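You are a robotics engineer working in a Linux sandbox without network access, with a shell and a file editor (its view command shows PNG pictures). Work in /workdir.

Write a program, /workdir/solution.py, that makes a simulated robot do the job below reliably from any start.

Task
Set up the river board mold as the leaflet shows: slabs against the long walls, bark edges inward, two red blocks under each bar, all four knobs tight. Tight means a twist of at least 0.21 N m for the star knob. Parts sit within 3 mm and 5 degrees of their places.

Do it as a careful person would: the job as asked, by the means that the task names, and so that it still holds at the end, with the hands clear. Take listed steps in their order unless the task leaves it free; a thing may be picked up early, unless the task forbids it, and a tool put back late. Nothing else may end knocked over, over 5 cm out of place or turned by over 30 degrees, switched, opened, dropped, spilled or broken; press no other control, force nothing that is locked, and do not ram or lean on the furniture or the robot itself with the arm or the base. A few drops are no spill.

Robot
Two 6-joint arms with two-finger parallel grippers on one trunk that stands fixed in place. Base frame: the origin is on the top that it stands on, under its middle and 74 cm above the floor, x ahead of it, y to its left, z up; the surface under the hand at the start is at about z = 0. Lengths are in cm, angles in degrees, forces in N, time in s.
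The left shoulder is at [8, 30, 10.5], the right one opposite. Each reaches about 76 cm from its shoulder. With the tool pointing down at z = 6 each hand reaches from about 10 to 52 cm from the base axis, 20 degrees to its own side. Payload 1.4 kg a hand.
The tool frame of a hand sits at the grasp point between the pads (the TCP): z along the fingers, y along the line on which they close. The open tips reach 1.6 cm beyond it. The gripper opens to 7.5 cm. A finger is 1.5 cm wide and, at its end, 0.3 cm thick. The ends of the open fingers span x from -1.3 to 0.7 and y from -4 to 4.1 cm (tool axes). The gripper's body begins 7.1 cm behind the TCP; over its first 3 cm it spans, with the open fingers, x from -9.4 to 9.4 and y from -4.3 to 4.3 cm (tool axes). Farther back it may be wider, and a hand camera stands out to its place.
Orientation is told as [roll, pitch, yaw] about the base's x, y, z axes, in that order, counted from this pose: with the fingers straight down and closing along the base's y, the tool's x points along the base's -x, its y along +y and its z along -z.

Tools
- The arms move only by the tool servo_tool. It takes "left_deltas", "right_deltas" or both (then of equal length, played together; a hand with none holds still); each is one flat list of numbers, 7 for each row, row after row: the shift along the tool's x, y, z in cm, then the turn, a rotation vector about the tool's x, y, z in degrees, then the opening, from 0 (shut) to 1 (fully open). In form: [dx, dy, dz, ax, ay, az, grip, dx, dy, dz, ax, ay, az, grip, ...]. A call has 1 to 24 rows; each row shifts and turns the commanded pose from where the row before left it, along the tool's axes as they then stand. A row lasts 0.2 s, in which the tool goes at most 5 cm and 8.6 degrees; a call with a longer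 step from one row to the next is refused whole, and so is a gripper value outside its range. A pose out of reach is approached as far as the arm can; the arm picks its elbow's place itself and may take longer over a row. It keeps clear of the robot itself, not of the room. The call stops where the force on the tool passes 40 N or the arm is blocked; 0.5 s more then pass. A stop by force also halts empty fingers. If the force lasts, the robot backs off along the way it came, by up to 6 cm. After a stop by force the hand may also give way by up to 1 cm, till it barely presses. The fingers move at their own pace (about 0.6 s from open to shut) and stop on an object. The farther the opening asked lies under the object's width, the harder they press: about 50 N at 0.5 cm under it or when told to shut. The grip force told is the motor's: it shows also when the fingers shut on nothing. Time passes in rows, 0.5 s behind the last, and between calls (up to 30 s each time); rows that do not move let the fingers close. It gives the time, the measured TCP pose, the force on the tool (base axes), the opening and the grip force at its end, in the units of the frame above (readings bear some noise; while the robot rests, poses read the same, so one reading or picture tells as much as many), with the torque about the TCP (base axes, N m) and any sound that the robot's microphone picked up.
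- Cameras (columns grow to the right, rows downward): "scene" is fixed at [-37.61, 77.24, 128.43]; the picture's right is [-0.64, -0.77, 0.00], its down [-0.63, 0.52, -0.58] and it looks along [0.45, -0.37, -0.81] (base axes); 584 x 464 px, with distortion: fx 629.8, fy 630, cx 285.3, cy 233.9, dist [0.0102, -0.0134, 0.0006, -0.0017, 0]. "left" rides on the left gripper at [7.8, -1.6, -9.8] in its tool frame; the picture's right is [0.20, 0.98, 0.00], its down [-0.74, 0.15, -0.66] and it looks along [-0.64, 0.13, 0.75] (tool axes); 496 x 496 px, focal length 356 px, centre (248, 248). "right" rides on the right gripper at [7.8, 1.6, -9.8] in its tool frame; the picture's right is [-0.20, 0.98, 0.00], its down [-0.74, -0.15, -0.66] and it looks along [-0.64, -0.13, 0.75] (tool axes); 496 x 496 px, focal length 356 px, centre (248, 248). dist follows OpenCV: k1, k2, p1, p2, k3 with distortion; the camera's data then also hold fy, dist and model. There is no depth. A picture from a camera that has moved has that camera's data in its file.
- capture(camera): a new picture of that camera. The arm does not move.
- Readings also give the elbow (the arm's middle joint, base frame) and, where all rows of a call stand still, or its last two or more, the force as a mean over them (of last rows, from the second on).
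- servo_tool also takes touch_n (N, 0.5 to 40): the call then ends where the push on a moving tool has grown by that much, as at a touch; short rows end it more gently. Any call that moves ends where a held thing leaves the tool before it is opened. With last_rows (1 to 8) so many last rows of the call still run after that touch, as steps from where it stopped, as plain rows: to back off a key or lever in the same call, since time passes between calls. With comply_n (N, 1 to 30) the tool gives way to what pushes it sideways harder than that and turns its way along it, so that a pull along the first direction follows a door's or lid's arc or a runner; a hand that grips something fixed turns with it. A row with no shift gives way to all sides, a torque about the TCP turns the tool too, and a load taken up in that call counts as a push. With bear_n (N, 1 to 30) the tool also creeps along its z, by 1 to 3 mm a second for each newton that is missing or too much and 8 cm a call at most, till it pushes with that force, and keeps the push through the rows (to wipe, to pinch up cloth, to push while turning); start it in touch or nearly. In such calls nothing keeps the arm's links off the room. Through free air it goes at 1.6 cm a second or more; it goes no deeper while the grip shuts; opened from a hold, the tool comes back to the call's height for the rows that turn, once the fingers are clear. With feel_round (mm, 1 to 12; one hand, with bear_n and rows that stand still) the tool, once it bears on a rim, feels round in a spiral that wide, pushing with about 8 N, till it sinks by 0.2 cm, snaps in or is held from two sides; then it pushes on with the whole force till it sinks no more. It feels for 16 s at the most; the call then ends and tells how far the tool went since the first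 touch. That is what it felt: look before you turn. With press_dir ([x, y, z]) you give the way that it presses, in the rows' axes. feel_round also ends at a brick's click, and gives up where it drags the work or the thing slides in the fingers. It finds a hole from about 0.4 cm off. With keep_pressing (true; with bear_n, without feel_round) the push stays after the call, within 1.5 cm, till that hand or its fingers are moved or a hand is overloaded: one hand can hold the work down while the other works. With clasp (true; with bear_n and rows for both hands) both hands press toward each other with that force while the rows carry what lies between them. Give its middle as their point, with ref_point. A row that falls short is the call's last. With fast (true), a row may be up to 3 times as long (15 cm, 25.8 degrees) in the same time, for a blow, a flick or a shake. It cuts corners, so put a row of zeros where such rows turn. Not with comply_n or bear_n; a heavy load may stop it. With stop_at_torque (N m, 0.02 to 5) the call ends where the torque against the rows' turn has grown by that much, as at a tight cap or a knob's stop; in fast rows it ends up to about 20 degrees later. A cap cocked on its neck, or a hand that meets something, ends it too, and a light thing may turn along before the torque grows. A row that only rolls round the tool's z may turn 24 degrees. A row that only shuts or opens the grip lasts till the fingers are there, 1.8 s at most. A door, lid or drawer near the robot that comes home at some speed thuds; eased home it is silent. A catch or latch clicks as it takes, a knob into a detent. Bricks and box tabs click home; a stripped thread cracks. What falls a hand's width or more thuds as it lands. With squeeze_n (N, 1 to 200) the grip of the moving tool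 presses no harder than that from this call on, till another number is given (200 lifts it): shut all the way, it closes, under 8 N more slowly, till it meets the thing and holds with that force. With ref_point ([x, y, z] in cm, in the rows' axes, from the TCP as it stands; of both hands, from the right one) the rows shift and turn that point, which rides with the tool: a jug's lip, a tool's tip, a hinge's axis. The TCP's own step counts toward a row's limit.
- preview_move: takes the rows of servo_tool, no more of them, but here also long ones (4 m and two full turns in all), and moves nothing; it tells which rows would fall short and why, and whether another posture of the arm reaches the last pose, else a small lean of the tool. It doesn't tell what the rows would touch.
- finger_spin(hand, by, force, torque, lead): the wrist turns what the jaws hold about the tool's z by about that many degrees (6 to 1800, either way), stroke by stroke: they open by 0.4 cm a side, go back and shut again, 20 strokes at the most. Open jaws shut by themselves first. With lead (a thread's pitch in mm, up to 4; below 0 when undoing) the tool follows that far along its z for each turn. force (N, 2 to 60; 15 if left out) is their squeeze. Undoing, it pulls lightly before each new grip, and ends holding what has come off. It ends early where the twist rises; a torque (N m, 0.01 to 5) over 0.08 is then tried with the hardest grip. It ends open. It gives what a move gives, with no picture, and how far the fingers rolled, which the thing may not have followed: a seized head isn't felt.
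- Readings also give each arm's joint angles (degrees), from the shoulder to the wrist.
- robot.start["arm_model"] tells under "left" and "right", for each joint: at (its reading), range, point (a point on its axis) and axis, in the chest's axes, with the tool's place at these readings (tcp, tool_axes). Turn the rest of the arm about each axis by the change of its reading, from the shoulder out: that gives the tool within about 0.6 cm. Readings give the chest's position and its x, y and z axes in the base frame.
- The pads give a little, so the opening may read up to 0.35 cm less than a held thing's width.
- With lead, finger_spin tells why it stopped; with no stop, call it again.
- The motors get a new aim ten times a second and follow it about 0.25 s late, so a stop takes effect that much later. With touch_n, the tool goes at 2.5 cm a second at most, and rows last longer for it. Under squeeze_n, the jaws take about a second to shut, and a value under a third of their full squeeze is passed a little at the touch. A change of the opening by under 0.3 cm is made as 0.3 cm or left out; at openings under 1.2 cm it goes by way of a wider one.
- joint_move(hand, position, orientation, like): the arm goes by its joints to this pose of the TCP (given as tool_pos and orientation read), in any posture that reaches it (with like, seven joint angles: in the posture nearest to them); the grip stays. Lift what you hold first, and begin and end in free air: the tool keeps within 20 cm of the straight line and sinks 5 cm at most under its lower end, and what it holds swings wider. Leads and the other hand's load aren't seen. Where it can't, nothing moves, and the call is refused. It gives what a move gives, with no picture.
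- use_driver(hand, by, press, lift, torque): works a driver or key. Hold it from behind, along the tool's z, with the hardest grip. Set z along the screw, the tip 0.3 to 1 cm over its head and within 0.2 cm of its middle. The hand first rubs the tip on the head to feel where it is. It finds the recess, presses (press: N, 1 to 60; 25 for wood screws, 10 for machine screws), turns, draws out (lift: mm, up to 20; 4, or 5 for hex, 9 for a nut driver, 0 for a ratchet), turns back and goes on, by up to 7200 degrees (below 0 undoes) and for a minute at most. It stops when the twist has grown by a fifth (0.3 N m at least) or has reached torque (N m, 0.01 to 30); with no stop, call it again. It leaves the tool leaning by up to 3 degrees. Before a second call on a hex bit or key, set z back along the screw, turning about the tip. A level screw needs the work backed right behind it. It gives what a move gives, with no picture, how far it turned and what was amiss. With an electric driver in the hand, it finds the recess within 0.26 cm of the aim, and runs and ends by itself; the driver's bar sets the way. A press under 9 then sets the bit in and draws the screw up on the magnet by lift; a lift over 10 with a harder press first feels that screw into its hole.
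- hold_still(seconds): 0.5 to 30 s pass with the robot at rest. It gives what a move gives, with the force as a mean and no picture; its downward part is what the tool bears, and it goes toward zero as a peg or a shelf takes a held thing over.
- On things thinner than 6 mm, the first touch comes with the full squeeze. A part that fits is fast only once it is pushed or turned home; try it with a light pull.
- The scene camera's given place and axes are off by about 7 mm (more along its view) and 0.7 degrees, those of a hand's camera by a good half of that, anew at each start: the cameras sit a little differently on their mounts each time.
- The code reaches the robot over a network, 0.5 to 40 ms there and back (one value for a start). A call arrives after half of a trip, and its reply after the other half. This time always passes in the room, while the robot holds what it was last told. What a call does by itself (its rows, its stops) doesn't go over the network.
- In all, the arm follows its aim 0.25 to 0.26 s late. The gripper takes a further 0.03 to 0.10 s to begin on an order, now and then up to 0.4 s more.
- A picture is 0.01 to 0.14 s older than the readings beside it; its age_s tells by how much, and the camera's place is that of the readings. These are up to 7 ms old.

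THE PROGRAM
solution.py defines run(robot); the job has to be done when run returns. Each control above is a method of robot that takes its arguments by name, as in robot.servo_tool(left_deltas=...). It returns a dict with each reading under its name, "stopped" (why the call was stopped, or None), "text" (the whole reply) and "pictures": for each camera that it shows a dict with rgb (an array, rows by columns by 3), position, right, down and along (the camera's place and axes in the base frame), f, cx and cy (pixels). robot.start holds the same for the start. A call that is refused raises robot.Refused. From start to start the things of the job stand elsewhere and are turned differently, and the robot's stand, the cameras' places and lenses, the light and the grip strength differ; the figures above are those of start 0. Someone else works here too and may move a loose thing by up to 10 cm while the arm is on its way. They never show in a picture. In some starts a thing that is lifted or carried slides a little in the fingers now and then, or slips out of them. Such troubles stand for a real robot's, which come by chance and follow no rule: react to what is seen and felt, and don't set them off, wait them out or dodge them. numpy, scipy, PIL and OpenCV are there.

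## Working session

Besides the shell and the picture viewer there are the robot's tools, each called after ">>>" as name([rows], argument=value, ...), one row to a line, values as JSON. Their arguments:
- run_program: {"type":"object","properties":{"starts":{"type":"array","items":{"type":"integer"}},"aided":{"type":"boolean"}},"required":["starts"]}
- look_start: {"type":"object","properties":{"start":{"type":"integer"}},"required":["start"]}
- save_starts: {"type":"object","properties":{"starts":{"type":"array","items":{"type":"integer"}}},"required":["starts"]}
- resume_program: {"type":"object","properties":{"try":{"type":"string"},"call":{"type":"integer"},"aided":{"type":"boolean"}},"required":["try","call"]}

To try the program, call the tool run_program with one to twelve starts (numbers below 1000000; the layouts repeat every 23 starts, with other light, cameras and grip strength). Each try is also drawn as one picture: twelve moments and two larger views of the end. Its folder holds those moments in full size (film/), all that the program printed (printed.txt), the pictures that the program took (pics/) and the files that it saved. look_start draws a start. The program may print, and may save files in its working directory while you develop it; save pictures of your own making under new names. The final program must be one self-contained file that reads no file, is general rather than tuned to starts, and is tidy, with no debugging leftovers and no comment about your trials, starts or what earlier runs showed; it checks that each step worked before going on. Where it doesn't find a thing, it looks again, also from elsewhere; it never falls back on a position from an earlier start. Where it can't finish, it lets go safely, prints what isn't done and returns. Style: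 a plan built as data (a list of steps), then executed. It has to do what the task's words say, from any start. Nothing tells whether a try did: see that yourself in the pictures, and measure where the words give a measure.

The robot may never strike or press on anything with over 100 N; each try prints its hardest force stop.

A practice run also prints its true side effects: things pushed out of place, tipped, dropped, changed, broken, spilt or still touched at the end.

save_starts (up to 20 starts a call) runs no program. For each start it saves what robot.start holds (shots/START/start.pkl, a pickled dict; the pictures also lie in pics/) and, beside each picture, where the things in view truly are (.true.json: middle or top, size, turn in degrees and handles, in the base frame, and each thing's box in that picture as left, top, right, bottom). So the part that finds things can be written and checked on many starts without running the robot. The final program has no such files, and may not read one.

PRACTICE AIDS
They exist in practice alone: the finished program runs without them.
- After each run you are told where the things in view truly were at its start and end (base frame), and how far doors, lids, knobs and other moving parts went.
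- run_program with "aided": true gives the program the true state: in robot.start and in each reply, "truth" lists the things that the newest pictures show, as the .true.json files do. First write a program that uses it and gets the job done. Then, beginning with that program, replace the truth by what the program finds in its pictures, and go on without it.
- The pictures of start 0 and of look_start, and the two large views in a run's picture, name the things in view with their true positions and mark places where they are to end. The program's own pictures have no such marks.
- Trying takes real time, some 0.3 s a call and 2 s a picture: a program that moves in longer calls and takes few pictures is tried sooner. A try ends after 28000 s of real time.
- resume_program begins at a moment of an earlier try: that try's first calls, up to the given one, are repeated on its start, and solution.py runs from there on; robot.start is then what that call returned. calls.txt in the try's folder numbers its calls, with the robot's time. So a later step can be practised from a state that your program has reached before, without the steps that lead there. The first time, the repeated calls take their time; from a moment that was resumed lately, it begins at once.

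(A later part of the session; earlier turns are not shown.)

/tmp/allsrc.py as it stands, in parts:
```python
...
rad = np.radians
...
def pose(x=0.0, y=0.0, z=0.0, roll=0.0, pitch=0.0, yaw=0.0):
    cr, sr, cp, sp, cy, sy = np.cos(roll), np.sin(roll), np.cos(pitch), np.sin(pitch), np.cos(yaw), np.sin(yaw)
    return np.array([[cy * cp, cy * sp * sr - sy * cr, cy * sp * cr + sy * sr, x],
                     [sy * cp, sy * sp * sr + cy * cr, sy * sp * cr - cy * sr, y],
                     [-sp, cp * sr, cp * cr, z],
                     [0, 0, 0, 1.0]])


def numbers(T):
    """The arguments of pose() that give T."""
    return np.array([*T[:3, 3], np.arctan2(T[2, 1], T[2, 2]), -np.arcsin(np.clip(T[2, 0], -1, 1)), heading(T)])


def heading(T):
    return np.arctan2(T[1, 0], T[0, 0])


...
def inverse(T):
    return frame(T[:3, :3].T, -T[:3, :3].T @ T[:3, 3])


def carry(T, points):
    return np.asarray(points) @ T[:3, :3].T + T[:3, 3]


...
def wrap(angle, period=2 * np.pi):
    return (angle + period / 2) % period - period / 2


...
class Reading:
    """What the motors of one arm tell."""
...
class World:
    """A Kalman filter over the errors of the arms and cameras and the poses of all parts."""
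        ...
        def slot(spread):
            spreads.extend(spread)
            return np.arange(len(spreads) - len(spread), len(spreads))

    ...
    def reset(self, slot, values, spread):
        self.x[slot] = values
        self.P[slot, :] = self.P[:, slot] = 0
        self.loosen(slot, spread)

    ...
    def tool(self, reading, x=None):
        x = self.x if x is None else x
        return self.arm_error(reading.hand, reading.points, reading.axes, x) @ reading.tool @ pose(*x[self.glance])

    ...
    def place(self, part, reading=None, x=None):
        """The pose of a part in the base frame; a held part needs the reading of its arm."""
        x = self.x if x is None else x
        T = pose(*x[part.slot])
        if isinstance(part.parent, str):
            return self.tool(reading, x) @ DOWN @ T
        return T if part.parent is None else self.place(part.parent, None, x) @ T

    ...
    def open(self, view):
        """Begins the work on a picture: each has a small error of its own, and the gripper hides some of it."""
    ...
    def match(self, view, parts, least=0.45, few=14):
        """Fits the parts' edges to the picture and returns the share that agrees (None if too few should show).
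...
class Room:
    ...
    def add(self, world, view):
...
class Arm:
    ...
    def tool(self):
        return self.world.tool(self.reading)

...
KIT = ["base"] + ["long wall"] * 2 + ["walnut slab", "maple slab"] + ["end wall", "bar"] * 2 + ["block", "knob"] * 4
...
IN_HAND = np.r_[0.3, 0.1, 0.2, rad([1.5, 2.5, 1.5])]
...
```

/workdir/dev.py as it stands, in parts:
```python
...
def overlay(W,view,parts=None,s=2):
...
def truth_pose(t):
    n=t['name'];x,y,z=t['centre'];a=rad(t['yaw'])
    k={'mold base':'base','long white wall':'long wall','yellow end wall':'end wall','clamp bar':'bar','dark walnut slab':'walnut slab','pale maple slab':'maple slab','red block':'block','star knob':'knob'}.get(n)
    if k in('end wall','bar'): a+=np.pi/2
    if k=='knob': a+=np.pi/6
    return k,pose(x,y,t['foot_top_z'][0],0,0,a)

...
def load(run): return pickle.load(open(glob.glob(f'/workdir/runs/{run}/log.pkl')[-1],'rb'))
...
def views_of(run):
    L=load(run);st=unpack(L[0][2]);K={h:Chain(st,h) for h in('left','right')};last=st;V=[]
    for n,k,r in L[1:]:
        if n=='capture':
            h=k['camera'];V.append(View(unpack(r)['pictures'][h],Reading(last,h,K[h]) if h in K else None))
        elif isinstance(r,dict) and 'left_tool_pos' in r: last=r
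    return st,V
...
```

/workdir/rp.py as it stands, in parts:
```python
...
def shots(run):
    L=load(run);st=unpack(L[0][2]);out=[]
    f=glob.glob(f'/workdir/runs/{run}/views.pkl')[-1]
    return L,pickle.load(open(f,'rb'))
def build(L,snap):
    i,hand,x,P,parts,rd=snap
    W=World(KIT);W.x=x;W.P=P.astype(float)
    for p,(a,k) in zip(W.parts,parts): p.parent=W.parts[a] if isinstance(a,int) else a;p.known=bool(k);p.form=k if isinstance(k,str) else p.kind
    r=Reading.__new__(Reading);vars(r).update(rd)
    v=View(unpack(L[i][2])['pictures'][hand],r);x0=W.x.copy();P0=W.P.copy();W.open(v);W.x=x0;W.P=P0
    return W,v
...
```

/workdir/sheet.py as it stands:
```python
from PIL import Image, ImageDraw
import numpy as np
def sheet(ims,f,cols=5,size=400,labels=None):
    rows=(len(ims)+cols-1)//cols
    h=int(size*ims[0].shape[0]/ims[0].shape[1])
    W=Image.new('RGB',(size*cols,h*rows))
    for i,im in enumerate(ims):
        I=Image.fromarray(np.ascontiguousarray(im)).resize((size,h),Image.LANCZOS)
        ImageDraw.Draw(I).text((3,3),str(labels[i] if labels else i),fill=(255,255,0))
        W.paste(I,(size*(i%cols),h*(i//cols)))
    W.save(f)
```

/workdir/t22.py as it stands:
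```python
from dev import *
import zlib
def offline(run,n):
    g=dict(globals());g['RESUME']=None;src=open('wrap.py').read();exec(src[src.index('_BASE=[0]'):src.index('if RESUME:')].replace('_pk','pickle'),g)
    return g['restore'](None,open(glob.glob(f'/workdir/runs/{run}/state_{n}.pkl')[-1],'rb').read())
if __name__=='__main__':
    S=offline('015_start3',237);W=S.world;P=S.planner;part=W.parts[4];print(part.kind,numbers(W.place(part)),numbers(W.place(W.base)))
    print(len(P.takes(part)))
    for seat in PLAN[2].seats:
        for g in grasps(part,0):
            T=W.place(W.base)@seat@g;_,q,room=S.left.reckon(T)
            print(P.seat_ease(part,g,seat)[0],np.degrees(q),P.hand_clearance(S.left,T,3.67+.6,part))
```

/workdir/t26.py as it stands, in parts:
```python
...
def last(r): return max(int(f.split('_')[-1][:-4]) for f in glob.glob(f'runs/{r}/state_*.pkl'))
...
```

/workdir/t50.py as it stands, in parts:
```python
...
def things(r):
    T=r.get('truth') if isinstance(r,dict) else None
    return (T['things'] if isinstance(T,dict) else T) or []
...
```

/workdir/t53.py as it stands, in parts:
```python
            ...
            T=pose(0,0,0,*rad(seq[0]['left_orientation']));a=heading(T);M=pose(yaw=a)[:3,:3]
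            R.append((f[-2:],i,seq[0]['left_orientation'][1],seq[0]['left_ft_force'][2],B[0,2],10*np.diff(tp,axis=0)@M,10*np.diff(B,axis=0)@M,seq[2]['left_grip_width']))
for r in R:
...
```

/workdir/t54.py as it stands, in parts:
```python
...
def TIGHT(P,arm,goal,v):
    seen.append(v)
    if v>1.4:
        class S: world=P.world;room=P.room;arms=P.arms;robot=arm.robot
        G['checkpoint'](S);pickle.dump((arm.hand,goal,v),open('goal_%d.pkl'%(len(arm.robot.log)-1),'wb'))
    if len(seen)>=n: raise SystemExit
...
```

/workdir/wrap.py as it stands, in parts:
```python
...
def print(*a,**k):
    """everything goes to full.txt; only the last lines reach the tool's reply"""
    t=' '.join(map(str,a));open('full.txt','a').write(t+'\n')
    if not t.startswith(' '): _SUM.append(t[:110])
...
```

```bash
cd /workdir; for r in 034_start59 034_start62 034_start67 034_start64; do echo "== $r"; grep -a -v 'follow\|excess' runs/$r/full.txt | grep -a -B9 -A3 'MISSED' | cut -c1-110 | head -18; done
```

```text
== 034_start59
   settle [ 3.26 -1.07  2.33] [-0.35 -0.68  0.06]
   settle [ 3.16 -1.67  2.33] [-0.32 -0.78 -0.04]
   settle [ 2.96 -1.67  2.13] [-0.29 -0.87 -0.14]
   settle [ 2.76 -0.87  1.53] [-0.32 -1.1   0.06]
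   settle [ 2.56 -1.37  1.83] [-0.29 -0.87 -0.04]
   settle [22.62 -4.84 26.59] [-1.22 -7.   -0.07]
   settle [22.32 -4.24 26.19] [-1.21 -7.    0.03]
   settle [21.92 -4.54 25.99] [-1.25 -6.9  -0.07]
   settle [21.62 -3.84 24.79] [-1.21 -7.    0.03]
MISSED knob 6.0
    [pic 152]
 pick knob right [ 36.32 -31.13   0.92] moved 0.11 0.4
   settle [-10.24  -1.02   2.38] [-0.8   1.89 -0.22]
   settle [-9.94 -2.52  2.28] [-0.8   1.89 -0.52]
   settle [-8.24 -0.92  2.28] [-0.71  1.86 -0.13]
   settle [-3.44 -2.52  0.88] [-0.65  0.73 -0.45]
   settle [-3.54 -0.92  0.78] [-0.65  0.72 -0.05]
   settle [ 8.05 -8.13 23.05] [-3.74 -3.63 -0.11]
== 034_start62
 == checkpoint 994  t=1428
    [pic 155]
 pick knob left [29.25 79.04 -0.49] moved 0.14 2.0
   settle [ 0.29  2.39 -0.25] [ 0.29 -0.32 -0.15]
   settle [ 1.92  1.47 -3.79] [ 0.13 -0.28 -0.14]
   settle [-1.68  0.07 -3.99] [-0.32  0.16 -0.02]
   settle [1.82 0.67 0.71] [ 0.21 -0.23 -0.1 ]
   settle [-2.38 -0.23 -2.89] [-0.36  0.25  0.08]
   settle [2.92 2.77 7.61] [ 0.98 -0.5  -0.15]
MISSED knob 5.94
    [pic 156]
 pick knob left [29.43 78.98 -0.49] moved 0.19 0.1
   settle [2.35 1.63 4.72] [ 0.66 -0.51 -0.49]
== 034_start67
 TIGHT 2168
 == checkpoint 712  t=972
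    [pic 125]
 pick knob left [15.27 76.68  0.28] moved 0.03 0.1
   settle [ 0.34  1.77 -1.93] [-0.2   0.08 -0.21]
   settle [ 0.84  4.65 -0.72] [ 0.38 -0.1  -0.01]
   settle [ 2.24  6.45 -1.32] [ 0.72 -0.2  -0.1 ]
   settle [ 1.14  5.95 -1.12] [ 0.41 -0.2  -0.01]
   settle [ 2.94  6.35 -1.72] [ 0.82 -0.17 -0.19]
MISSED knob 5.97
    [pic 126]
 pick knob left [15.28 76.7   0.29] moved 0.02 0.7
   settle [-0.41  1.32  0.16] [-0.06 -0.14  0.06]
== 034_start64
   settle [0.12 1.07 5.98] [0.05 0.22 0.14]
   settle [0.12 1.07 5.98] [0.05 0.22 0.14]
   settle [0.12 1.17 5.88] [0.05 0.22 0.14]
   settle [0.12 1.17 5.88] [0.05 0.22 0.14]
   settle [0.12 1.17 5.88] [0.05 0.22 0.14]
   settle [ 2.36 -3.72 19.42] [-1.49  0.39  0.71]
   settle [ 0.56 -2.42 15.62] [-1.29  0.49  0.35]
   settle [ 0.36 -0.62 12.22] [-0.46  0.25  0.24]
   settle [ 0.56  1.28 12.52] [0.12 0.42 0.34]
MISSED block 5.41
    [pic 66]
 pick block right [ 5.47 -7.39 -0.  ] moved 0.09 0.1
   settle [ 0.82 -2.09  0.8 ] [-0.21 -0.27  0.04]
```

```bash
cd /workdir; for r in 034_start60 034_start62; do echo "== $r"; grep -a -v 'follow\|excess\|settle\|\[pic' runs/$r/full.txt | grep -a -B42 -A14 'does not go in' | cut -c1-100; done
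```

```text
== 034_start60
  align [ 0.69 -0.43  0.14] [0.69 0.73 0.17]
  sweep [-4.66 -0.54 26.29]
  sink 2.10 [-4.12 -0.52 22.84] [ 4.13  0.62 23.96] [1.2 0.3 0.6]
  sink -0.55 [-6.98 -1.48 10.95] [ 7.03  1.72 13.37] [-1.8  2.3 13.2]
  sink -0.55 [-7.27 -1.51  9.95] [ 7.33  1.67 12.7 ] [-2.8  1.4 13.3]
   held [-0.06 -0.25 -1.95  0.7   4.55  0.26] 1.09
  align [-1.77 -0.93  0.51] [1.78 1.69 0.81]
   held [-0.   -0.28 -1.85 -0.28  3.64  0.07] 1.09
  align [-1.08 -2.02  1.76] [1.08 2.28 2.14]
   held [-0.   -0.28 -1.85 -0.28  3.65  0.07] 1.09
  align [-1.35 -1.74  0.24] [1.35 1.78 0.52]
  sweep [-0.94 -1.15 24.28]
  sink 2.10 [-0.89 -1.14 23.67] [ 0.89  1.31 24.16] [ 1.6 -3.2 -0.1]
  sink 1.47 [-0.95 -0.95 17.97] [ 0.95  1.21 18.57] [-1.2 -2.7 -1.1]
  sink -0.55 [-0.62 -1.47 11.3 ] [ 0.62  1.68 12.11] [-0.5 -1.5 14.9]
  sink -0.55 [-0.53 -1.56 11.34] [ 0.54  1.74 12.26] [ 1.6 -2.5 16.1]
   held [-0.   -0.28 -1.85 -0.28  3.66  0.07] 1.09
  align [-1.21 -0.72 -0.25] [1.21 0.79 0.52]
   held [ 0.06 -0.33 -1.76 -0.59  2.81 -0.14] 1.09
  align [-0.58 -1.28  1.25] [0.59 1.42 1.89]
   held [ 0.06 -0.33 -1.76 -0.59  2.81 -0.14] 1.09
  align [-0.23 -1.1   0.93] [0.24 1.21 1.13]
  sweep [-0.58 -1.1  22.91]
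  sink 2.10 [-0.36 -1.34 22.95] [ 0.37  1.45 23.25] [ 2.7 -5.6  0.4]
  sink -0.55 [ 0.08 -1.79 12.45] [ 0.08  1.95 12.85] [ 1.1 -7.5 15.1]
  sink -0.55 [ 0.02 -1.86 12.41] [ 0.03  2.03 13.03] [ 1.2 -5.2 16.2]
   held [ 0.06 -0.33 -1.76 -0.59  2.82 -0.14] 1.09
  align [-0.48 -1.43  0.09] [0.49 1.59 0.31]
   held [ 0.06 -0.33 -1.76 -0.6   2.82 -0.15] 1.09
  align [-0.59 -1.44  0.67] [0.59 1.5  0.86]
   held [ 0.06 -0.33 -1.76 -0.6   2.82 -0.15] 1.09
  align [-0.45 -1.3   0.75] [0.45 1.4  1.05]
  sweep [-0.49 -1.62 23.21]
  sink 2.10 [-0.35 -1.44 23.03] [ 0.35  1.46 23.43] [ 4.9 -6.7 -0.4]
  sink 1.40 [-0.16 -1.71 18.95] [ 0.16  1.78 19.35] [ 3.8 -6.5  1.3]
  sink -0.55 [ 0.48 -2.54 12.61] [ 0.48  2.56 13.22] [ 4.1 -6.6 15.9]
  sink -0.55 [ 0.46 -2.61 12.54] [ 0.47  2.72 13.24] [ 3.2 -6.7 15.4]
   held [ 0.06 -0.33 -1.76 -0.6   2.83 -0.15] 1.09
  align [-0.84 -1.3   0.22] [0.84 1.34 0.53]
   held [ 0.05 -0.33 -1.76 -0.6   2.83 -0.15] 1.09
  align [-0.56 -1.17  0.16] [0.56 1.19 0.36]
  sweep [-0.19 -1.66 28.97]
Trouble with the end wall: the end wall does not go in
 == checkpoint 339 trouble t=476
 set down [18.36 51.99  0.66 -0.   -0.01  1.55]
 == checkpoint 350  t=490
 pick end wall left [18.27 52.03  1.55] moved 0.10 0.2
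   held [ 0.23 -0.08 -2.48 -0.81  1.3  -0.12] 1.09
   held [ 0.29 -0.07 -2.71 -0.92 -0.35 -0.41] 1.09
   held [ 0.29 -0.07 -2.71 -0.92 -0.35 -0.41] 1.09
  align [-0.41  1.05 -0.71] [0.41 1.35 0.76]
   held [ 0.29 -0.07 -2.71 -0.92 -0.35 -0.41] 1.09
  align [-0.13 -0.67  0.57] [0.13 0.67 0.58]
  sink 2.10 [-0.12 -0.29 22.13] [ 0.12  0.7  22.47] [0.  0.6 0.2]
  sink -0.55 [ 0.31 -0.64 -0.49] [0.32 1.05 0.84] [-2.2  0.4  3.2]
 INSPECT end wall [0.56 0.4  1.43] [0.56 0.57 1.56] ('true', array([0.98, 0.1 , 0.15]))
 == checkpoint 377  t=515
== 034_start62
 INSPECT block [1.35 1.27 0.11] [1.35 1.27 0.11] ('true', array([1.04, 1.66, 0.2 ]))
 == checkpoint 610  t=708
 pick bar left [34.12 62.52  0.01] moved 0.05 0.3
   held [ 0.16  0.01 -1.67  0.06 -0.42 -0.21] 2.13
   held [ 0.16 -0.04 -1.76  1.24 -0.93 -0.3 ] 2.13
   held [ 0.16 -0.04 -1.77  1.25 -0.92 -0.27] 2.13
  align [-0.32 -0.2  -0.93] [0.32 0.26 0.96]
  sink 1.50 [ 0.28  0.14 17.27] [ 0.28  0.32 17.41] [-1.6 -0.1 -1.5]
  sink 0.83 [-0.01  0.57 10.58] [ 0.01  0.75 10.71] [-0.9 -0.2 -1.1]
  sink -0.35 [-0.06  0.2   3.78] [0.07 0.49 4.02] [-0.7  0.7  3.6]
  sink -0.52 [-0.19  0.36  3.45] [0.19 0.65 3.68] [-2.   0.   1.4]
   held [ 0.16 -0.04 -1.77  1.25 -0.92 -0.25] 2.13
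  align [-0.24  0.4   0.89] [0.24 0.54 1.17]
  sweep [0.68 0.17 4.65]
  sink -0.35 [0.3  0.32 4.42] [0.3  0.46 5.18] [-1.8  0.2  3.6]
   held [ 0.16 -0.04 -1.77  1.26 -0.91 -0.24] 2.13
  align [ 0.13  0.43 -1.12] [0.13 0.62 1.43]
  sweep [0.4  0.18 4.17]
  sink -0.35 [0.42 0.22 4.03] [0.42 0.52 4.55] [-0.5  1.2  2.7]
   held [ 0.17 -0.04 -1.77  1.26 -0.91 -0.22] 2.13
  align [-0.27  0.56  0.14] [0.27 0.57 0.33]
  sweep [1.03 0.53 4.17]
  sink -0.35 [-0.06  0.47  4.31] [0.06 0.71 4.47] [0.4 0.9 3.1]
   held [ 0.17 -0.04 -1.77  1.26 -0.9  -0.22] 2.13
  align [ 0.13  0.73 -0.34] [0.13 0.95 0.41]
  sweep [-0.25  0.83  4.91]
  sink -0.35 [0.41 0.24 3.95] [0.42 0.35 4.61] [-2.8  0.7  3. ]
   held [ 0.17 -0.04 -1.77  1.27 -0.9  -0.21] 2.13
  align [0.08 0.65 1.07] [0.09 0.86 1.29]
  sweep [-0.06  0.29  5.68]
  sink -0.35 [0.33 0.3  4.26] [0.34 0.62 4.6 ] [-1.   0.8  3.3]
   held [ 0.17 -0.04 -1.78  1.27 -0.9  -0.21] 2.13
  align [-0.03  0.67  0.79] [0.03 0.8  0.91]
  sweep [-0.37  0.95  5.36]
  sink -0.35 [-0.34  0.76  4.25] [0.34 1.11 4.3 ] [-3.9  1.4  1.5]
   held [ 0.17 -0.04 -1.78  1.27 -0.9  -0.2 ] 2.13
  align [-0.06  0.72  0.57] [0.06 0.97 0.57]
  sweep [0.25 0.45 4.06]
  sink -0.35 [-0.07  0.59  4.05] [0.08 1.08 4.27] [-1.2  1.5  4.9]
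   held [ 0.17 -0.04 -1.78  1.27 -0.9  -0.2 ] 2.13
  align [-0.17  0.32 -0.59] [0.17 0.4  0.65]
  sweep [-0.23  0.34  5.06]
Trouble with the bar: the bar does not go in
 == checkpoint 692 trouble t=850
 set down [31.16 51.87 -0.11 -0.02 -0.    1.38]
 == checkpoint 704  t=865
 pick bar left [31.73 -4.7   2.88] moved 0.10 0.0
   held [   0.02    0.04   -1.8    -0.8     0.51 -179.86] 2.13
   held [   0.02    0.04   -1.8    -0.8     0.51 -179.86] 2.13
   held [   0.02    0.04   -1.8    -0.8     0.51 -179.85] 2.13
  align [-0.15 -1.12  0.59] [0.15 1.14 0.69]
   held [   0.02    0.04   -1.8    -0.8     0.51 -179.85] 2.13
  align [ 0.5   0.49 -0.87] [0.5  0.62 0.99]
  sink 1.50 [-0.69 -0.   17.29] [ 0.69  0.24 17.31] [2.1 0.3 0.2]
  sink 0.83 [-0.86  0.35 11.4 ] [ 0.86  0.36 11.42] [-0.6  0.4 -0.3]
  sink -0.35 [-0.02  0.03  4.2 ] [0.02 0.03 4.42] [ 1.1 -0.4  1.9]
  sink -0.48 [-1.   -0.33  1.25] [1.   0.47 1.78] [0.  0.5 2.1]
```

```bash
cd /workdir; cat > t56.py <<'E'
"""t56.py RUN a b name: truth of things of a name near the left tool"""
from dev import *
from t50 import things
L=load(sys.argv[1]);prev=None
for i in range(int(sys.argv[2]),int(sys.argv[3])):
    r=L[i][2]
    if not isinstance(r,dict) or 'left_tool_pos' not in r: continue
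    o=[(t['centre'],t['yaw'],t['foot_top_z']) for n in sys.argv[4:] for t in sorted((t for t in things(r) if n in t['name']),key=lambda t:np.linalg.norm(np.subtract(t['centre'],r['left_tool_pos'])))[:2 if 'long' in n else 1]]
    if o!=prev: print(i,r['left_tool_pos'],r['left_ft_force'][2],*o)
    prev=o
E
python3 t56.py 034_start62 620 650 bar | tr -s ' '| cut -c1-150; python3 t56.py 034_start62 715 737 bar | cut -c1-150; grep -a -v 'follow\|excess\|settle\|\[pic' runs/034_start60/full.txt | awk '/pick end wall/{n++} n>=2' | sed -n 1,42p | cut -c1-100
```

```text
620 [39.53, 34.32, 10.64] -0.8 ([39.6, 34.5, 9.4], 19.0, [8.8, 10.0])
622 [39.61, 33.97, 9.65] 1.1 ([39.7, 34.1, 8.3], 20.0, [7.8, 8.9])
623 [39.56, 34.01, 9.73] -1.9 ([39.6, 34.1, 8.4], 19.0, [7.9, 9.0])
624 [39.58, 33.88, 9.86] -3.1 ([39.7, 34.1, 8.6], 20.0, [8.0, 9.1])
625 [39.65, 34.02, 9.96] -2.3 ([39.8, 34.1, 8.7], 20.0, [8.1, 9.2])
628 [39.62, 34.0, 9.3] 0.5 ([39.7, 34.1, 8.0], 19.0, [7.5, 8.6])
629 [39.62, 33.94, 8.9] -1.5 ([39.7, 34.1, 7.6], 19.0, [7.1, 8.2])
630 [39.59, 33.9, 8.23] -1.1 ([39.7, 34.0, 7.0], 19.0, [6.4, 7.6])
631 [39.62, 33.9, 7.55] 3.6 ([39.7, 34.0, 6.3], 19.0, [5.8, 6.8])
633 [39.52, 34.01, 8.26] -3.1 ([39.6, 34.0, 7.0], 19.0, [6.5, 7.5])
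634 [39.57, 33.83, 8.26] -1.2 ([39.7, 34.0, 7.0], 19.0, [6.5, 7.5])
638 [39.59, 34.09, 7.59] 4.0 ([39.7, 34.0, 6.3], 19.0, [5.8, 6.9])
639 [39.62, 33.9, 7.56] 2.6 ([39.7, 34.0, 6.3], 19.0, [5.8, 6.8])
641 [39.56, 33.97, 8.04] -2.4 ([39.7, 34.0, 6.8], 19.0, [6.2, 7.3])
643 [39.62, 34.01, 8.09] 0.6 ([39.7, 34.0, 6.8], 19.0, [6.2, 7.4])
646 [39.54, 34.05, 7.7] 2.9 ([39.7, 34.0, 6.5], 19.0, [5.7, 7.2])
647 [39.64, 33.86, 7.56] 4.5 ([39.7, 34.0, 6.3], 19.0, [5.8, 6.8])
648 [39.62, 33.86, 7.55] 2.7 ([39.7, 34.0, 6.3], 19.0, [5.8, 6.9])
649 [39.58, 33.9, 8.15] -2.2 ([39.7, 34.0, 6.9], 19.0, [6.3, 7.4])
715 [40.08, 33.88, 11.05] -0.1 ([39.8, 34.0, 9.7], 19.0, [9.1, 10.3])
717 [40.12, 34.15, 9.61] 1.2 ([39.8, 34.2, 8.2], 19.0, [7.6, 8.8])
718 [39.81, 34.04, 9.71] -0.5 ([39.5, 34.3, 8.3], 19.0, [7.8, 8.9])
719 [39.94, 34.2, 9.79] -2.1 ([39.7, 34.3, 8.4], 19.0, [7.9, 9.0])
720 [40.05, 34.08, 9.91] -1.9 ([39.8, 34.3, 8.5], 19.0, [8.0, 9.1])
723 [39.92, 34.04, 9.76] 0.6 ([39.6, 34.3, 8.4], 19.0, [7.8, 9.0])
726 [40.01, 34.0, 9.35] 1.8 ([39.7, 34.2, 8.0], 19.0, [7.5, 8.6])
727 [39.97, 34.13, 9.26] 0.2 ([39.7, 34.2, 8.0], 19.0, [7.4, 8.5])
728 [39.96, 34.0, 9.08] -0.2 ([39.6, 34.2, 7.8], 19.0, [7.2, 8.3])
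729 [39.99, 33.98, 8.71] 0.2 ([39.7, 34.1, 7.4], 19.0, [6.8, 7.9])
730 [39.96, 33.95, 8.12] -0.3 ([39.7, 34.1, 6.8], 19.0, [6.3, 7.3])
731 [39.96, 34.03, 7.4] 1.9 ([39.6, 34.2, 6.1], 19.0, [5.4, 6.8])
732 [40.02, 33.97, 7.11] 2.1 ([39.7, 34.1, 5.8], 19.0, [5.2, 6.4])
733 [40.0, 33.92, 7.05] 1.1 ([39.7, 34.1, 5.7], 19.0, [5.2, 6.3])
734 [39.98, 33.97, 7.04] 0.1 ([39.7, 34.1, 5.7], 19.0, [5.2, 6.2])
 pick end wall left [45.06 76.24  0.63] moved 0.30 0.2
   held [-0.55 -0.11 -2.71 -0.19 35.53 -0.51] 1.09
 set down [28.24 54.82  0.07  0.   -0.01  0.64]
 pick end wall left [28.03 54.66  0.64] moved 0.27 0.4
   held [-0.21 -0.11 -1.85  1.17  6.31  1.01] 1.09
   held [-0.21 -0.16 -1.98  1.75  5.38  0.87] 1.09
   held [-0.21 -0.16 -1.98  1.75  5.38  0.88] 1.09
  align [-0.8  -0.93  0.04] [0.8  1.13 0.15]
   held [-0.21 -0.16 -1.98  1.75  5.38  0.88] 1.09
  align [ 0.17 -0.38  0.03] [0.17 0.45 0.03]
  sink 2.10 [ 1.39 -1.26 32.78] [ 1.39  1.3  33.54] [-1.8 -1.7 10.9]
   held [-0.21 -0.16 -1.98  1.75  5.38  0.88] 1.09
  align [-0.83 -0.44  0.06] [0.83 0.61 0.19]
  sweep [-0.09 -1.56 32.22]
  sink 2.10 [ 0.27 -1.75 32.22] [ 0.27  1.86 32.73] [-0.2 -2.7 10.8]
   held [-0.21 -0.16 -1.98  1.75  5.38  0.88] 1.09
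  align [-1.33  0.99 -0.58] [1.33 1.09 0.79]
   held [-0.21 -0.16 -1.98  1.75  5.38  0.88] 1.09
  align [ 0.39 -0.9   0.92] [0.39 1.02 1.05]
  sweep [ 1.83 -1.24 32.17]
  sink 2.10 [ 2.14 -1.39 32.25] [ 2.15  1.46 33.23] [-0.9 -2.1  9.4]
   held [-0.21 -0.16 -1.98  1.75  5.39  0.88] 1.09
  align [-0.49  0.17 -0.32] [0.49 0.4  0.35]
  sweep [ 0.53 -1.28 32.73]
  sink 2.10 [ 0.45 -2.05 32.99] [ 0.45  2.06 33.27] [-1.  -0.8  8.3]
   held [-0.21 -0.16 -1.98  1.75  5.39  0.88] 1.09
  align [ 0.69 -0.43  0.14] [0.69 0.73 0.17]
  sweep [-4.66 -0.54 26.29]
  sink 2.10 [-4.12 -0.52 22.84] [ 4.13  0.62 23.96] [1.2 0.3 0.6]
  sink -0.55 [-6.98 -1.48 10.95] [ 7.03  1.72 13.37] [-1.8  2.3 13.2]
  sink -0.55 [-7.27 -1.51  9.95] [ 7.33  1.67 12.7 ] [-2.8  1.4 13.3]
   held [-0.06 -0.25 -1.95  0.7   4.55  0.26] 1.09
  align [-1.77 -0.93  0.51] [1.78 1.69 0.81]
   held [-0.   -0.28 -1.85 -0.28  3.64  0.07] 1.09
  align [-1.08 -2.02  1.76] [1.08 2.28 2.14]
   held [-0.   -0.28 -1.85 -0.28  3.65  0.07] 1.09
  align [-1.35 -1.74  0.24] [1.35 1.78 0.52]
  sweep [-0.94 -1.15 24.28]
  sink 2.10 [-0.89 -1.14 23.67] [ 0.89  1.31 24.16] [ 1.6 -3.2 -0.1]
  sink 1.47 [-0.95 -0.95 17.97] [ 0.95  1.21 18.57] [-1.2 -2.7 -1.1]
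  sink -0.55 [-0.62 -1.47 11.3 ] [ 0.62  1.68 12.11] [-0.5 -1.5 14.9]
  sink -0.55 [-0.53 -1.56 11.34] [ 0.54  1.74 12.26] [ 1.6 -2.5 16.1]
```

```bash
cd /workdir; grep -a -B3 'does not go in' runs/034_start60/full.txt | head -3 | cut -c1-80; awk '/pick end wall/{n++} n>=3' runs/034_start60/full.txt | grep -a '\[pic' | head -14 | tr -d '\n'; echo; python3 t56.py 034_start60 196 270 'end wall' 'long' | tr -s ' ' | sed 's/, /,/g' | cut -c1-170 | awk 'NR%2==0' | head -30; cat rp.py
```

```text
   follow base 0.65 0.4
  align [-0.56 -1.17  0.16] [0.56 1.19 0.36]
  sweep [-0.19 -1.66 28.97]
    [pic 46]    [pic 47]    [pic 48]    [pic 49]    [pic 50]    [pic 51]    [pic 52]    [pic 53]    [pic 54]    [pic 55]    [pic 56]    [pic 57]    [pic 58]    [pic 59]
204 [27.34,54.29,4.65] -1.2 ([27.3,54.9,3.2],-53.0,[1.6,4.7]) ([36.3,42.1,3.7],-2.0,[2.2,5.2]) ([35.7,28.0,3.7],177.0,[2.2,5.2])
208 [24.59,35.32,7.62] 1.0 ([24.5,36.0,6.2],-3.0,[4.0,8.3]) ([35.7,28.0,3.7],177.0,[2.2,5.2]) ([36.3,42.1,3.7],-2.0,[2.2,5.2])
211 [24.52,35.36,7.64] 0.1 ([24.5,36.0,6.2],-3.0,[4.0,8.3]) ([35.7,28.0,3.7],177.0,[2.2,5.2]) ([36.3,42.1,3.7],-2.0,[2.2,5.2])
216 [24.55,35.25,7.5] 13.6 ([24.5,36.0,6.1],-3.0,[3.8,8.3]) ([35.7,28.0,3.7],177.0,[2.2,5.2]) ([36.3,42.1,3.7],-2.0,[2.2,5.2])
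218 [24.59,35.34,7.4] 10.9 ([24.5,36.0,6.0],-3.0,[3.6,8.3]) ([35.7,28.0,3.7],177.0,[2.2,5.2]) ([36.3,42.1,3.7],-2.0,[2.2,5.2])
220 [24.51,35.16,7.92] -1.7 ([24.5,35.9,6.4],-3.0,[4.2,8.7]) ([35.7,28.0,3.7],177.0,[2.2,5.2]) ([36.3,42.1,3.7],-2.0,[2.2,5.2])
223 [24.59,35.21,7.34] 6.8 ([24.6,35.9,5.9],-3.0,[3.6,8.3]) ([35.7,28.0,3.7],178.0,[2.2,5.2]) ([36.3,42.0,3.7],-3.0,[2.2,5.2])
227 [24.39,35.23,7.8] 0.3 ([24.3,35.9,6.3],-3.0,[4.1,8.6]) ([35.7,28.0,3.7],178.0,[2.2,5.2]) ([36.3,42.0,3.7],-3.0,[2.2,5.2])
231 [24.63,35.26,7.95] 1.3 ([24.6,36.0,6.5],-3.0,[4.2,8.7]) ([35.7,28.0,3.7],178.0,[2.2,5.2]) ([36.3,42.0,3.7],-3.0,[2.2,5.2])
234 [24.34,35.78,7.53] 5.4 ([24.4,36.4,6.1],-3.0,[3.8,8.3]) ([36.3,42.0,3.7],-3.0,[2.2,5.2]) ([35.7,28.0,3.7],178.0,[2.2,5.2])
236 [24.62,35.44,7.33] 9.4 ([24.6,36.2,5.9],-3.0,[3.5,8.3]) ([35.7,28.0,3.7],178.0,[2.2,5.2]) ([36.3,42.0,3.7],-3.0,[2.2,5.2])
238 [24.48,35.26,7.83] -1.0 ([24.4,36.0,6.3],-3.0,[4.1,8.6]) ([35.7,28.0,3.7],178.0,[2.2,5.2]) ([36.3,42.0,3.7],-3.0,[2.2,5.2])
241 [24.59,35.35,7.39] 6.3 ([24.6,36.0,6.0],-3.0,[3.7,8.3]) ([35.7,28.0,3.7],178.0,[2.2,5.2]) ([36.3,42.0,3.7],-3.0,[2.2,5.2])
243 [24.45,35.23,7.99] -2.1 ([24.4,36.0,6.5],-3.0,[4.2,8.7]) ([35.7,28.0,3.7],178.0,[2.2,5.2]) ([36.3,42.0,3.7],-3.0,[2.2,5.2])
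247 [24.58,34.67,7.19] 2.2 ([24.5,35.5,5.7],-3.0,[3.3,8.1]) ([35.7,28.0,3.7],178.0,[2.2,5.2]) ([36.3,42.0,3.7],-3.0,[2.2,5.2])
249 [24.5,34.93,6.43] 0.6 ([24.5,35.6,4.9],-3.0,[2.8,7.1]) ([35.7,28.0,3.7],178.0,[2.2,5.2]) ([36.3,42.0,3.7],-3.0,[2.2,5.2])
251 [24.55,34.67,5.13] 13.3 ([24.5,35.2,3.7],-3.0,[2.2,5.2]) ([35.7,28.0,3.7],178.0,[2.2,5.2]) ([36.3,42.0,3.7],-3.0,[2.2,5.2])
257 [24.49,35.07,7.64] -1.7 ([24.4,35.6,6.2],-3.0,[4.4,7.9]) ([35.7,28.0,3.7],178.0,[2.2,5.2]) ([36.3,42.0,3.7],-3.0,[2.2,5.2])
268 [24.53,35.15,7.61] -0.3 ([24.5,35.7,6.1],-2.0,[4.5,7.7]) ([35.7,28.0,3.7],178.0,[2.2,5.2]) ([36.3,42.0,3.7],-3.0,[2.2,5.2])
"""usage: rp.py RUN i j k : overlays of pictures i j k (numbers among the captures) using the logged estimate"""
from dev import *
import zlib
def shots(run):
    L=load(run);st=unpack(L[0][2]);out=[]
    f=glob.glob(f'/workdir/runs/{run}/views.pkl')[-1]
    return L,pickle.load(open(f,'rb'))
def build(L,snap):
    i,hand,x,P,parts,rd=snap
    W=World(KIT);W.x=x;W.P=P.astype(float)
    for p,(a,k) in zip(W.parts,parts): p.parent=W.parts[a] if isinstance(a,int) else a;p.known=bool(k);p.form=k if isinstance(k,str) else p.kind
    r=Reading.__new__(Reading);vars(r).update(rd)
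    v=View(unpack(L[i][2])['pictures'][hand],r);x0=W.x.copy();P0=W.P.copy();W.open(v);W.x=x0;W.P=P0
    return W,v
if __name__=='__main__':
    L,S=shots(sys.argv[1]);print(len(S),[(k,s[0]) for k,s in enumerate(S)] if len(sys.argv)<3 else '')
    ims=[];ks=[int(a) for a in sys.argv[2:]]
    for k in ks: W,v=build(L,S[k]);ims.append(overlay(W,v))
    if ims: sheet(ims,'view/a.png',cols=min(3,len(ims)),size=992 if len(ims)==1 else 800 if len(ims)==2 else 620,labels=ks)
```

```bash
cd /workdir; awk '/pick end wall/{n++} n>=3' runs/034_start60/full.txt | grep -a -v settle | head -22 | cut -c1-90; python3 rp.py 034_start60 45 46 48
```

```text
 pick end wall left [28.03 54.66  0.64] moved 0.27 0.4
    [pic 46]
   follow end wall 0.79 0.075
   follow end wall 0.85 0.3
   follow end wall 0.86 0.8999999999999999
   held [-0.21 -0.11 -1.85  1.17  6.31  1.01] 1.09
    [pic 47]
   follow end wall 0.83 0.075
   follow end wall 0.84 0.3
   follow end wall 0.88 0.8999999999999999
   held [-0.21 -0.16 -1.98  1.75  5.38  0.87] 1.09
   follow base 0.88 0.03
    [pic 48]
   follow end wall 0.83 0.075
   follow end wall 0.77 0.3
   follow end wall 0.85 0.8999999999999999
   held [-0.21 -0.16 -1.98  1.75  5.38  0.88] 1.09
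   follow base 0.89 0.03
  align [-0.8  -0.93  0.04] [0.8  1.13 0.15]
    [pic 49]
   follow end wall 0.88 0.075
   held [-0.21 -0.16 -1.98  1.75  5.38  0.88] 1.09
159 
```

View /workdir/view/a.png

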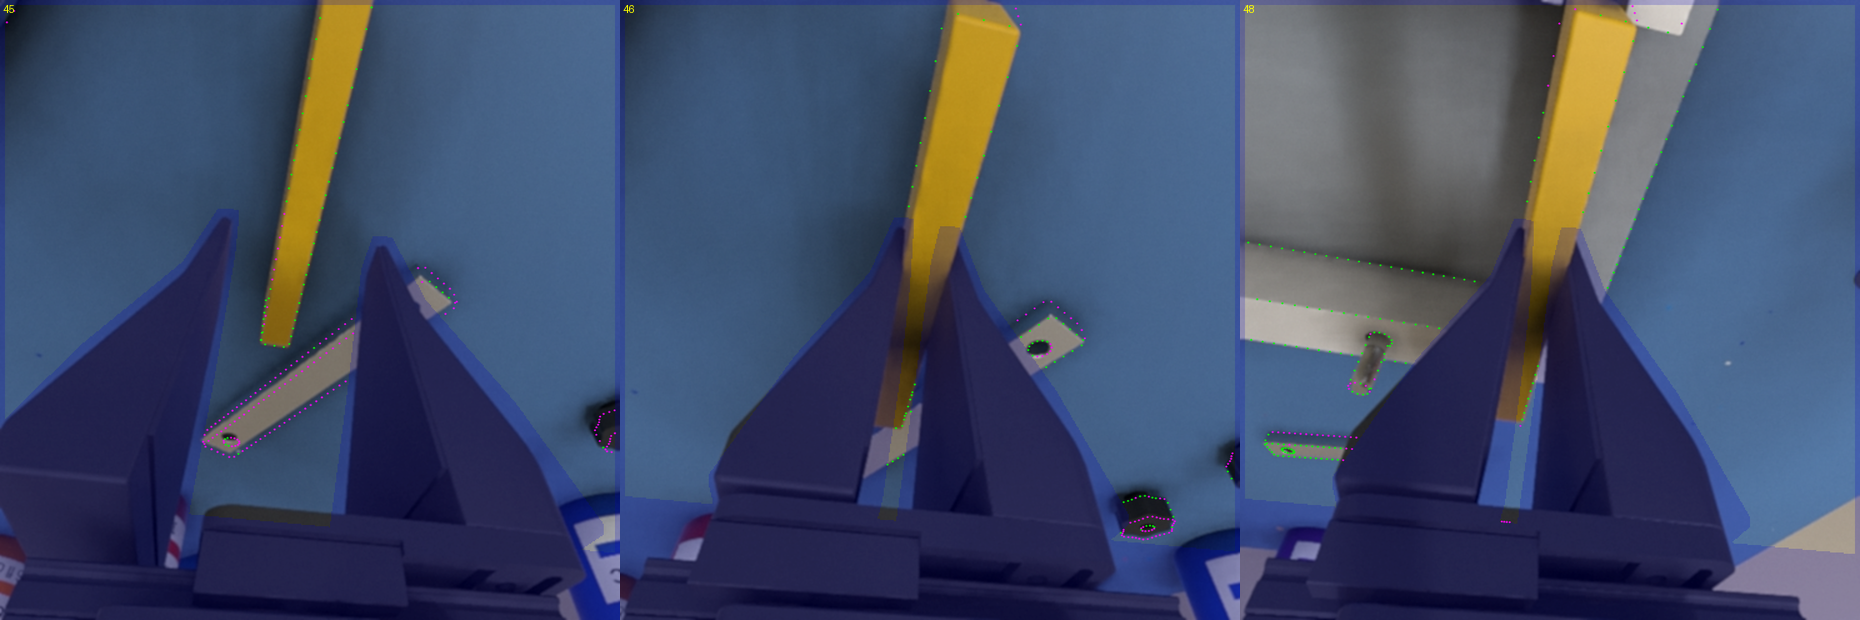

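```bash
cd /workdir; cat > t57.py <<'E'
from rp import *
from t50 import things
L,S=shots('034_start60');ims=[]
for k in (46,47,48):
    W,v=build(L,S[k]);part=next(p for p in W.parts if p.parent=='left');i=S[k][0]
    r=next(L[j][2] for j in range(i,0,-1) if things(L[j][2]));t=min((t for t in things(r) if 'end wall' in t['name']),key=lambda t:np.linalg.norm(t['centre']-W.tool(v.reading)[:3,3]))
    est=W.place(part,v.reading);print(k,'est centre',carry(est,[0,0,1.5]),np.degrees(numbers(est)[3:]),'true',t['centre'],t['yaw'],t['foot_top_z'])
    x0,P0=W.x.copy(),W.P.copy();res=[]
    for pitch in(-6,0,6,12):
      for dx in(-.6,0,.6):
        W.x,W.P=x0.copy(),P0.copy();W.reset(part.slot,[dx,-.1,-2.4,0,rad(pitch),0],IN_HAND)
        s=W.match(v,[part],0);res.append((s,np.r_[W.x[part.slot[:3]],np.degrees(W.x[part.slot[3:]])],W.x.copy(),carry(W.place(part,v.reading),[0,0,1.5])))
    res.sort(key=lambda r:-r[0])
    for r in res[:4]: print('  %.2f'%r[0],r[1],r[3])
    W.x=res[0][2];ims.append(overlay(W,v))
sheet(ims,'view/a.png',cols=3,size=620,labels=[46,47,48])
E
python3 t57.py
```

```text
46 est centre [28.06 54.64  3.87] [ 0.94  6.69 38.05] true [27.3, 54.9, 3.2] -53.0 [1.6, 4.7]
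  0.97 [ 0.25 -0.07 -2.49 -0.83  2.44  0.13] [28.3  54.93  3.23]
  0.95 [-0.04 -0.06 -2.45 -0.48  0.42 -0.2 ] [28.02 54.72  3.28]
  0.91 [-0.65 -0.08 -2.3  -0.21 -3.21 -0.88] [27.47 54.27  3.43]
  0.90 [-0.19 -0.07 -2.38 -0.52  0.48 -0.19] [27.91 54.62  3.36]
47 est centre [25.79 35.58  8.75] [ 0.92 -0.45 87.82] true [24.6, 36.0, 7.7] -3.0 [5.6, 9.9]
  1.00 [-0.54 -0.13 -2.71 -0.38 -5.6  -1.23] [25.68 35.04  7.95]
  1.00 [-0.55 -0.18 -2.05  1.25  3.38  0.48] [25.78 35.19  8.64]
  0.91 [ 0.59 -0.17 -2.62 -0.74 -5.73 -1.28] [25.77 36.15  8.15]
  0.91 [ 0.61 -0.16 -2.6  -0.5  -6.37 -1.37] [25.77 36.15  8.17]
48 est centre [25.69 35.44  7.18] [-0.16  0.08 87.95] true [24.5, 35.9, 6.2] -3.0 [4.0, 8.3]
  0.95 [ 0.33 -0.1  -2.79 -0.48 -0.57 -0.33] [25.62 35.9   6.4 ]
  0.94 [-0.55 -0.17 -2.04  1.15  3.43  0.51] [25.67 35.06  7.09]
  0.89 [-0.24 -0.16 -2.2   0.79  6.28  1.02] [25.68 35.45  6.96]
  0.89 [-0.55 -0.11 -2.66 -0.28 -5.1  -1.1 ] [25.59 34.89  6.43]
```

```bash
cd /workdir; cat > t58.py <<'E'
"""errors of held parts over the mold against the truth"""
from rp import *
from t50 import things
N={'long wall':'long white','end wall':'end wall','bar':'bar','block':'block','knob':'knob','walnut slab':'walnut','maple slab':'maple'}
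R={}
for run in sorted(g[5:] for a in sys.argv[1:] for g in glob.glob('runs/'+a)):
    L,S=shots(run);last={}
    for k,(i,hand,x,P,parts,rd) in enumerate(S):
        h=[j for j,(a,kn) in enumerate(parts) if a=='left']
        if hand!='left' or not h: continue
        W=World(KIT);W.x=x
        for p,(a,kn) in zip(W.parts,parts): p.parent=W.parts[a] if isinstance(a,int) else a
        r=Reading.__new__(Reading);vars(r).update(rd);part=W.parts[h[0]]
        F=things(L[i][2]) or things(L[i-1][2]);b=next((t for t in F if t['name']=='mold base'),None)
        T=inverse(W.place(W.base))@W.place(part,r)
        if not b or abs(T[0,3])>13 or abs(T[1,3])>9: continue
        y=heading(W.place(W.base));y0=rad(b['yaw']);y0+=np.pi*round((y-y0)/np.pi);B=inverse(pose(*b['centre'][:2],0,yaw=y0+np.clip(wrap(y-y0),-rad(.5),rad(.5))))
        sh=part.shape;c=carry(T,[*(sh.high+sh.low)/2,(sh.height if part.kind!='knob' else 1.9)/2])
        C=[(np.linalg.norm(carry(B,t['centre'])-c),t) for t in F if N[part.kind] in t['name']]
        if not C: continue
        d,t=min(C,key=lambda a:a[0])
        if d>2: continue
        e=10*(c-carry(B,t['centre']))@T[:3,:3]
        last.setdefault((h[0]),[]).append((run[-2:],k,e,t['foot_top_z'][1]-t['foot_top_z'][0]))
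    for j,v in last.items(): R.setdefault(KIT[j],[]).append(v[min(1,len(v)-1)])
for kind,v in R.items():
    E=np.array([a[2] for a in v]);print(kind,len(v),'rms',np.sqrt((E**2).mean(0)),'mean z %.2f'%E[:,2].mean(),' '.join('%s/%d:%s'%(a[0],a[1],a[2].round(1)) for a in v if np.abs(a[2]).max()>2.4))
E
python3 t58.py '034_*' '030_*' | tr -s ' ' | cut -c1-600; python3 - <<'E'
import glob,re,collections
C=collections.defaultdict(list)
for f in sorted(glob.glob('/workdir/runs/03[04]_*/full.txt')):
    n=0;k=None
    for l in open(f):
        if l.startswith(' pick'): n=0;k=' '.join(l.split()[1:3]).replace(' left','').replace(' right','')
        if l.startswith('  sweep'): n+=1
        if l.startswith(' INSPECT') and k in('long wall','end wall','bar') or 'does not go in' in l or l.startswith(' TIGHT'): C[k].append(n)
for k,v in C.items(): print(k,sorted(collections.Counter(v).items()))
E
```

```text
long wall 48 rms [0.89 0.78 0.76] mean z 0.55 
end wall 48 rms [1.74 0.75 2.36] mean z 1.78 47/34:[-0.5 -1.2 3. ] 51/47:[-0.7 -0.1 2.6] 53/42:[ 6.3 0.8 -1.3] 56/40:[-2.7 -1.2 0.2] 57/42:[ 0.9 -0.4 2.5] 59/37:[-0.5 -1.4 3.1] 59/50:[-2.6 -1.6 2.1] 60/48:[-6. -1.2 9.9] 61/45:[-1.1 -1.1 3. ] 63/44:[-5.1 -0.8 2.8] 65/37:[0.3 0.5 2.4] 66/34:[-0.9 -0.7 2.8] 66/41:[-1.2 -0.4 3.1] 67/39:[ 0.1 -0.3 2.9] 77/45:[-0.3 0.3 3.7]
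maple slab 24 rms [1.41 0.72 1.47] mean z -0.63 57/58:[-3.3 1.3 -3.6] 63/56:[-3.5 0.5 -4.2] 65/62:[-2.3 0. -3.5]
walnut slab 24 rms [0.95 0.64 0.55] mean z -0.16 
block 96 rms [1.1 1.02 0.86] mean z 0.13 46/86:[ 2.8 -3. -2.5] 52/94:[-3.3 0.5 0.8] 54/82:[-1. -2.9 -0.9] 54/91:[ 0.6 -2.6 -1.8] 62/83:[ 3. 0.3 -1.2] 63/88:[-2.9 0. 0.5] 63/98:[-2.5 -1.3 1. ] 77/108:[ 0.7 -2.8 -2.6]
bar 48 rms [1.18 0.7 1.05] mean z 0.55 56/105:[-3. -0.6 1.5] 60/122:[-4.3 0.8 1.3] 60/130:[ 2.6 -0.1 2.9]
knob 75 rms [0.87 0.89 0.64] mean z 0.31 
long wall [(0, 38), (1, 8), (2, 4)]
end wall [(0, 26), (1, 8), (2, 7), (3, 3), (4, 4), (5, 1), (8, 1)]
bar [(0, 30), (1, 14), (2, 3), (3, 1), (8, 1)]
knob [(0, 57), (1, 28), (2, 9), (5, 1)]
```

```bash
cd /workdir; grep -a -n 'checkpoint\|pick knob\|MISSED' runs/034_start59/full.txt | tail -14 | cut -c1-100; python3 - <<'E'
from dev import *
from t50 import things
L=load('034_start59')
seen={}
for l in L:
    for t in things(l[2]):
        if 'jar' in t['name'] or 'canvas' in t['name'] or 'leaf' in t['name']: seen.setdefault(t['name'],set()).add((tuple(t['centre']),tuple(t['size'])))
print(seen)
c=[i for i,l in enumerate(L) if l[0]=='capture'];print(c[150:156])
E
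```

```text
959: == checkpoint 694  t=893
962: pick knob left [35.83 57.21 -0.39] moved 0.13 0.5
1035: == checkpoint 807  t=1130
1039: pick knob left [22.4  71.4   0.45] moved 0.04 0.6
1090: == checkpoint 905  t=1339
1093: pick knob right [ 26.37 -29.27   0.22] moved 0.21 0.1
1106: pick knob left [18.94 -8.8  -0.02] moved 0.10 0.9
1177: == checkpoint 1032  t=1603
1180: pick knob right [ 36.43 -31.15   0.91] moved 0.23 0.2
1190:MISSED knob 6.0
1195: pick knob right [ 36.32 -31.13   0.92] moved 0.11 0.4
1205:MISSED knob 6.0
1210: pick knob right [ 36.3  -31.27   0.92] moved 0.14 0.2
1228: pick knob left [22.67 -7.34 -0.01] moved 0.18 0.0
{}
[937, 1036, 1049, 1062, 1075, 1084]
```

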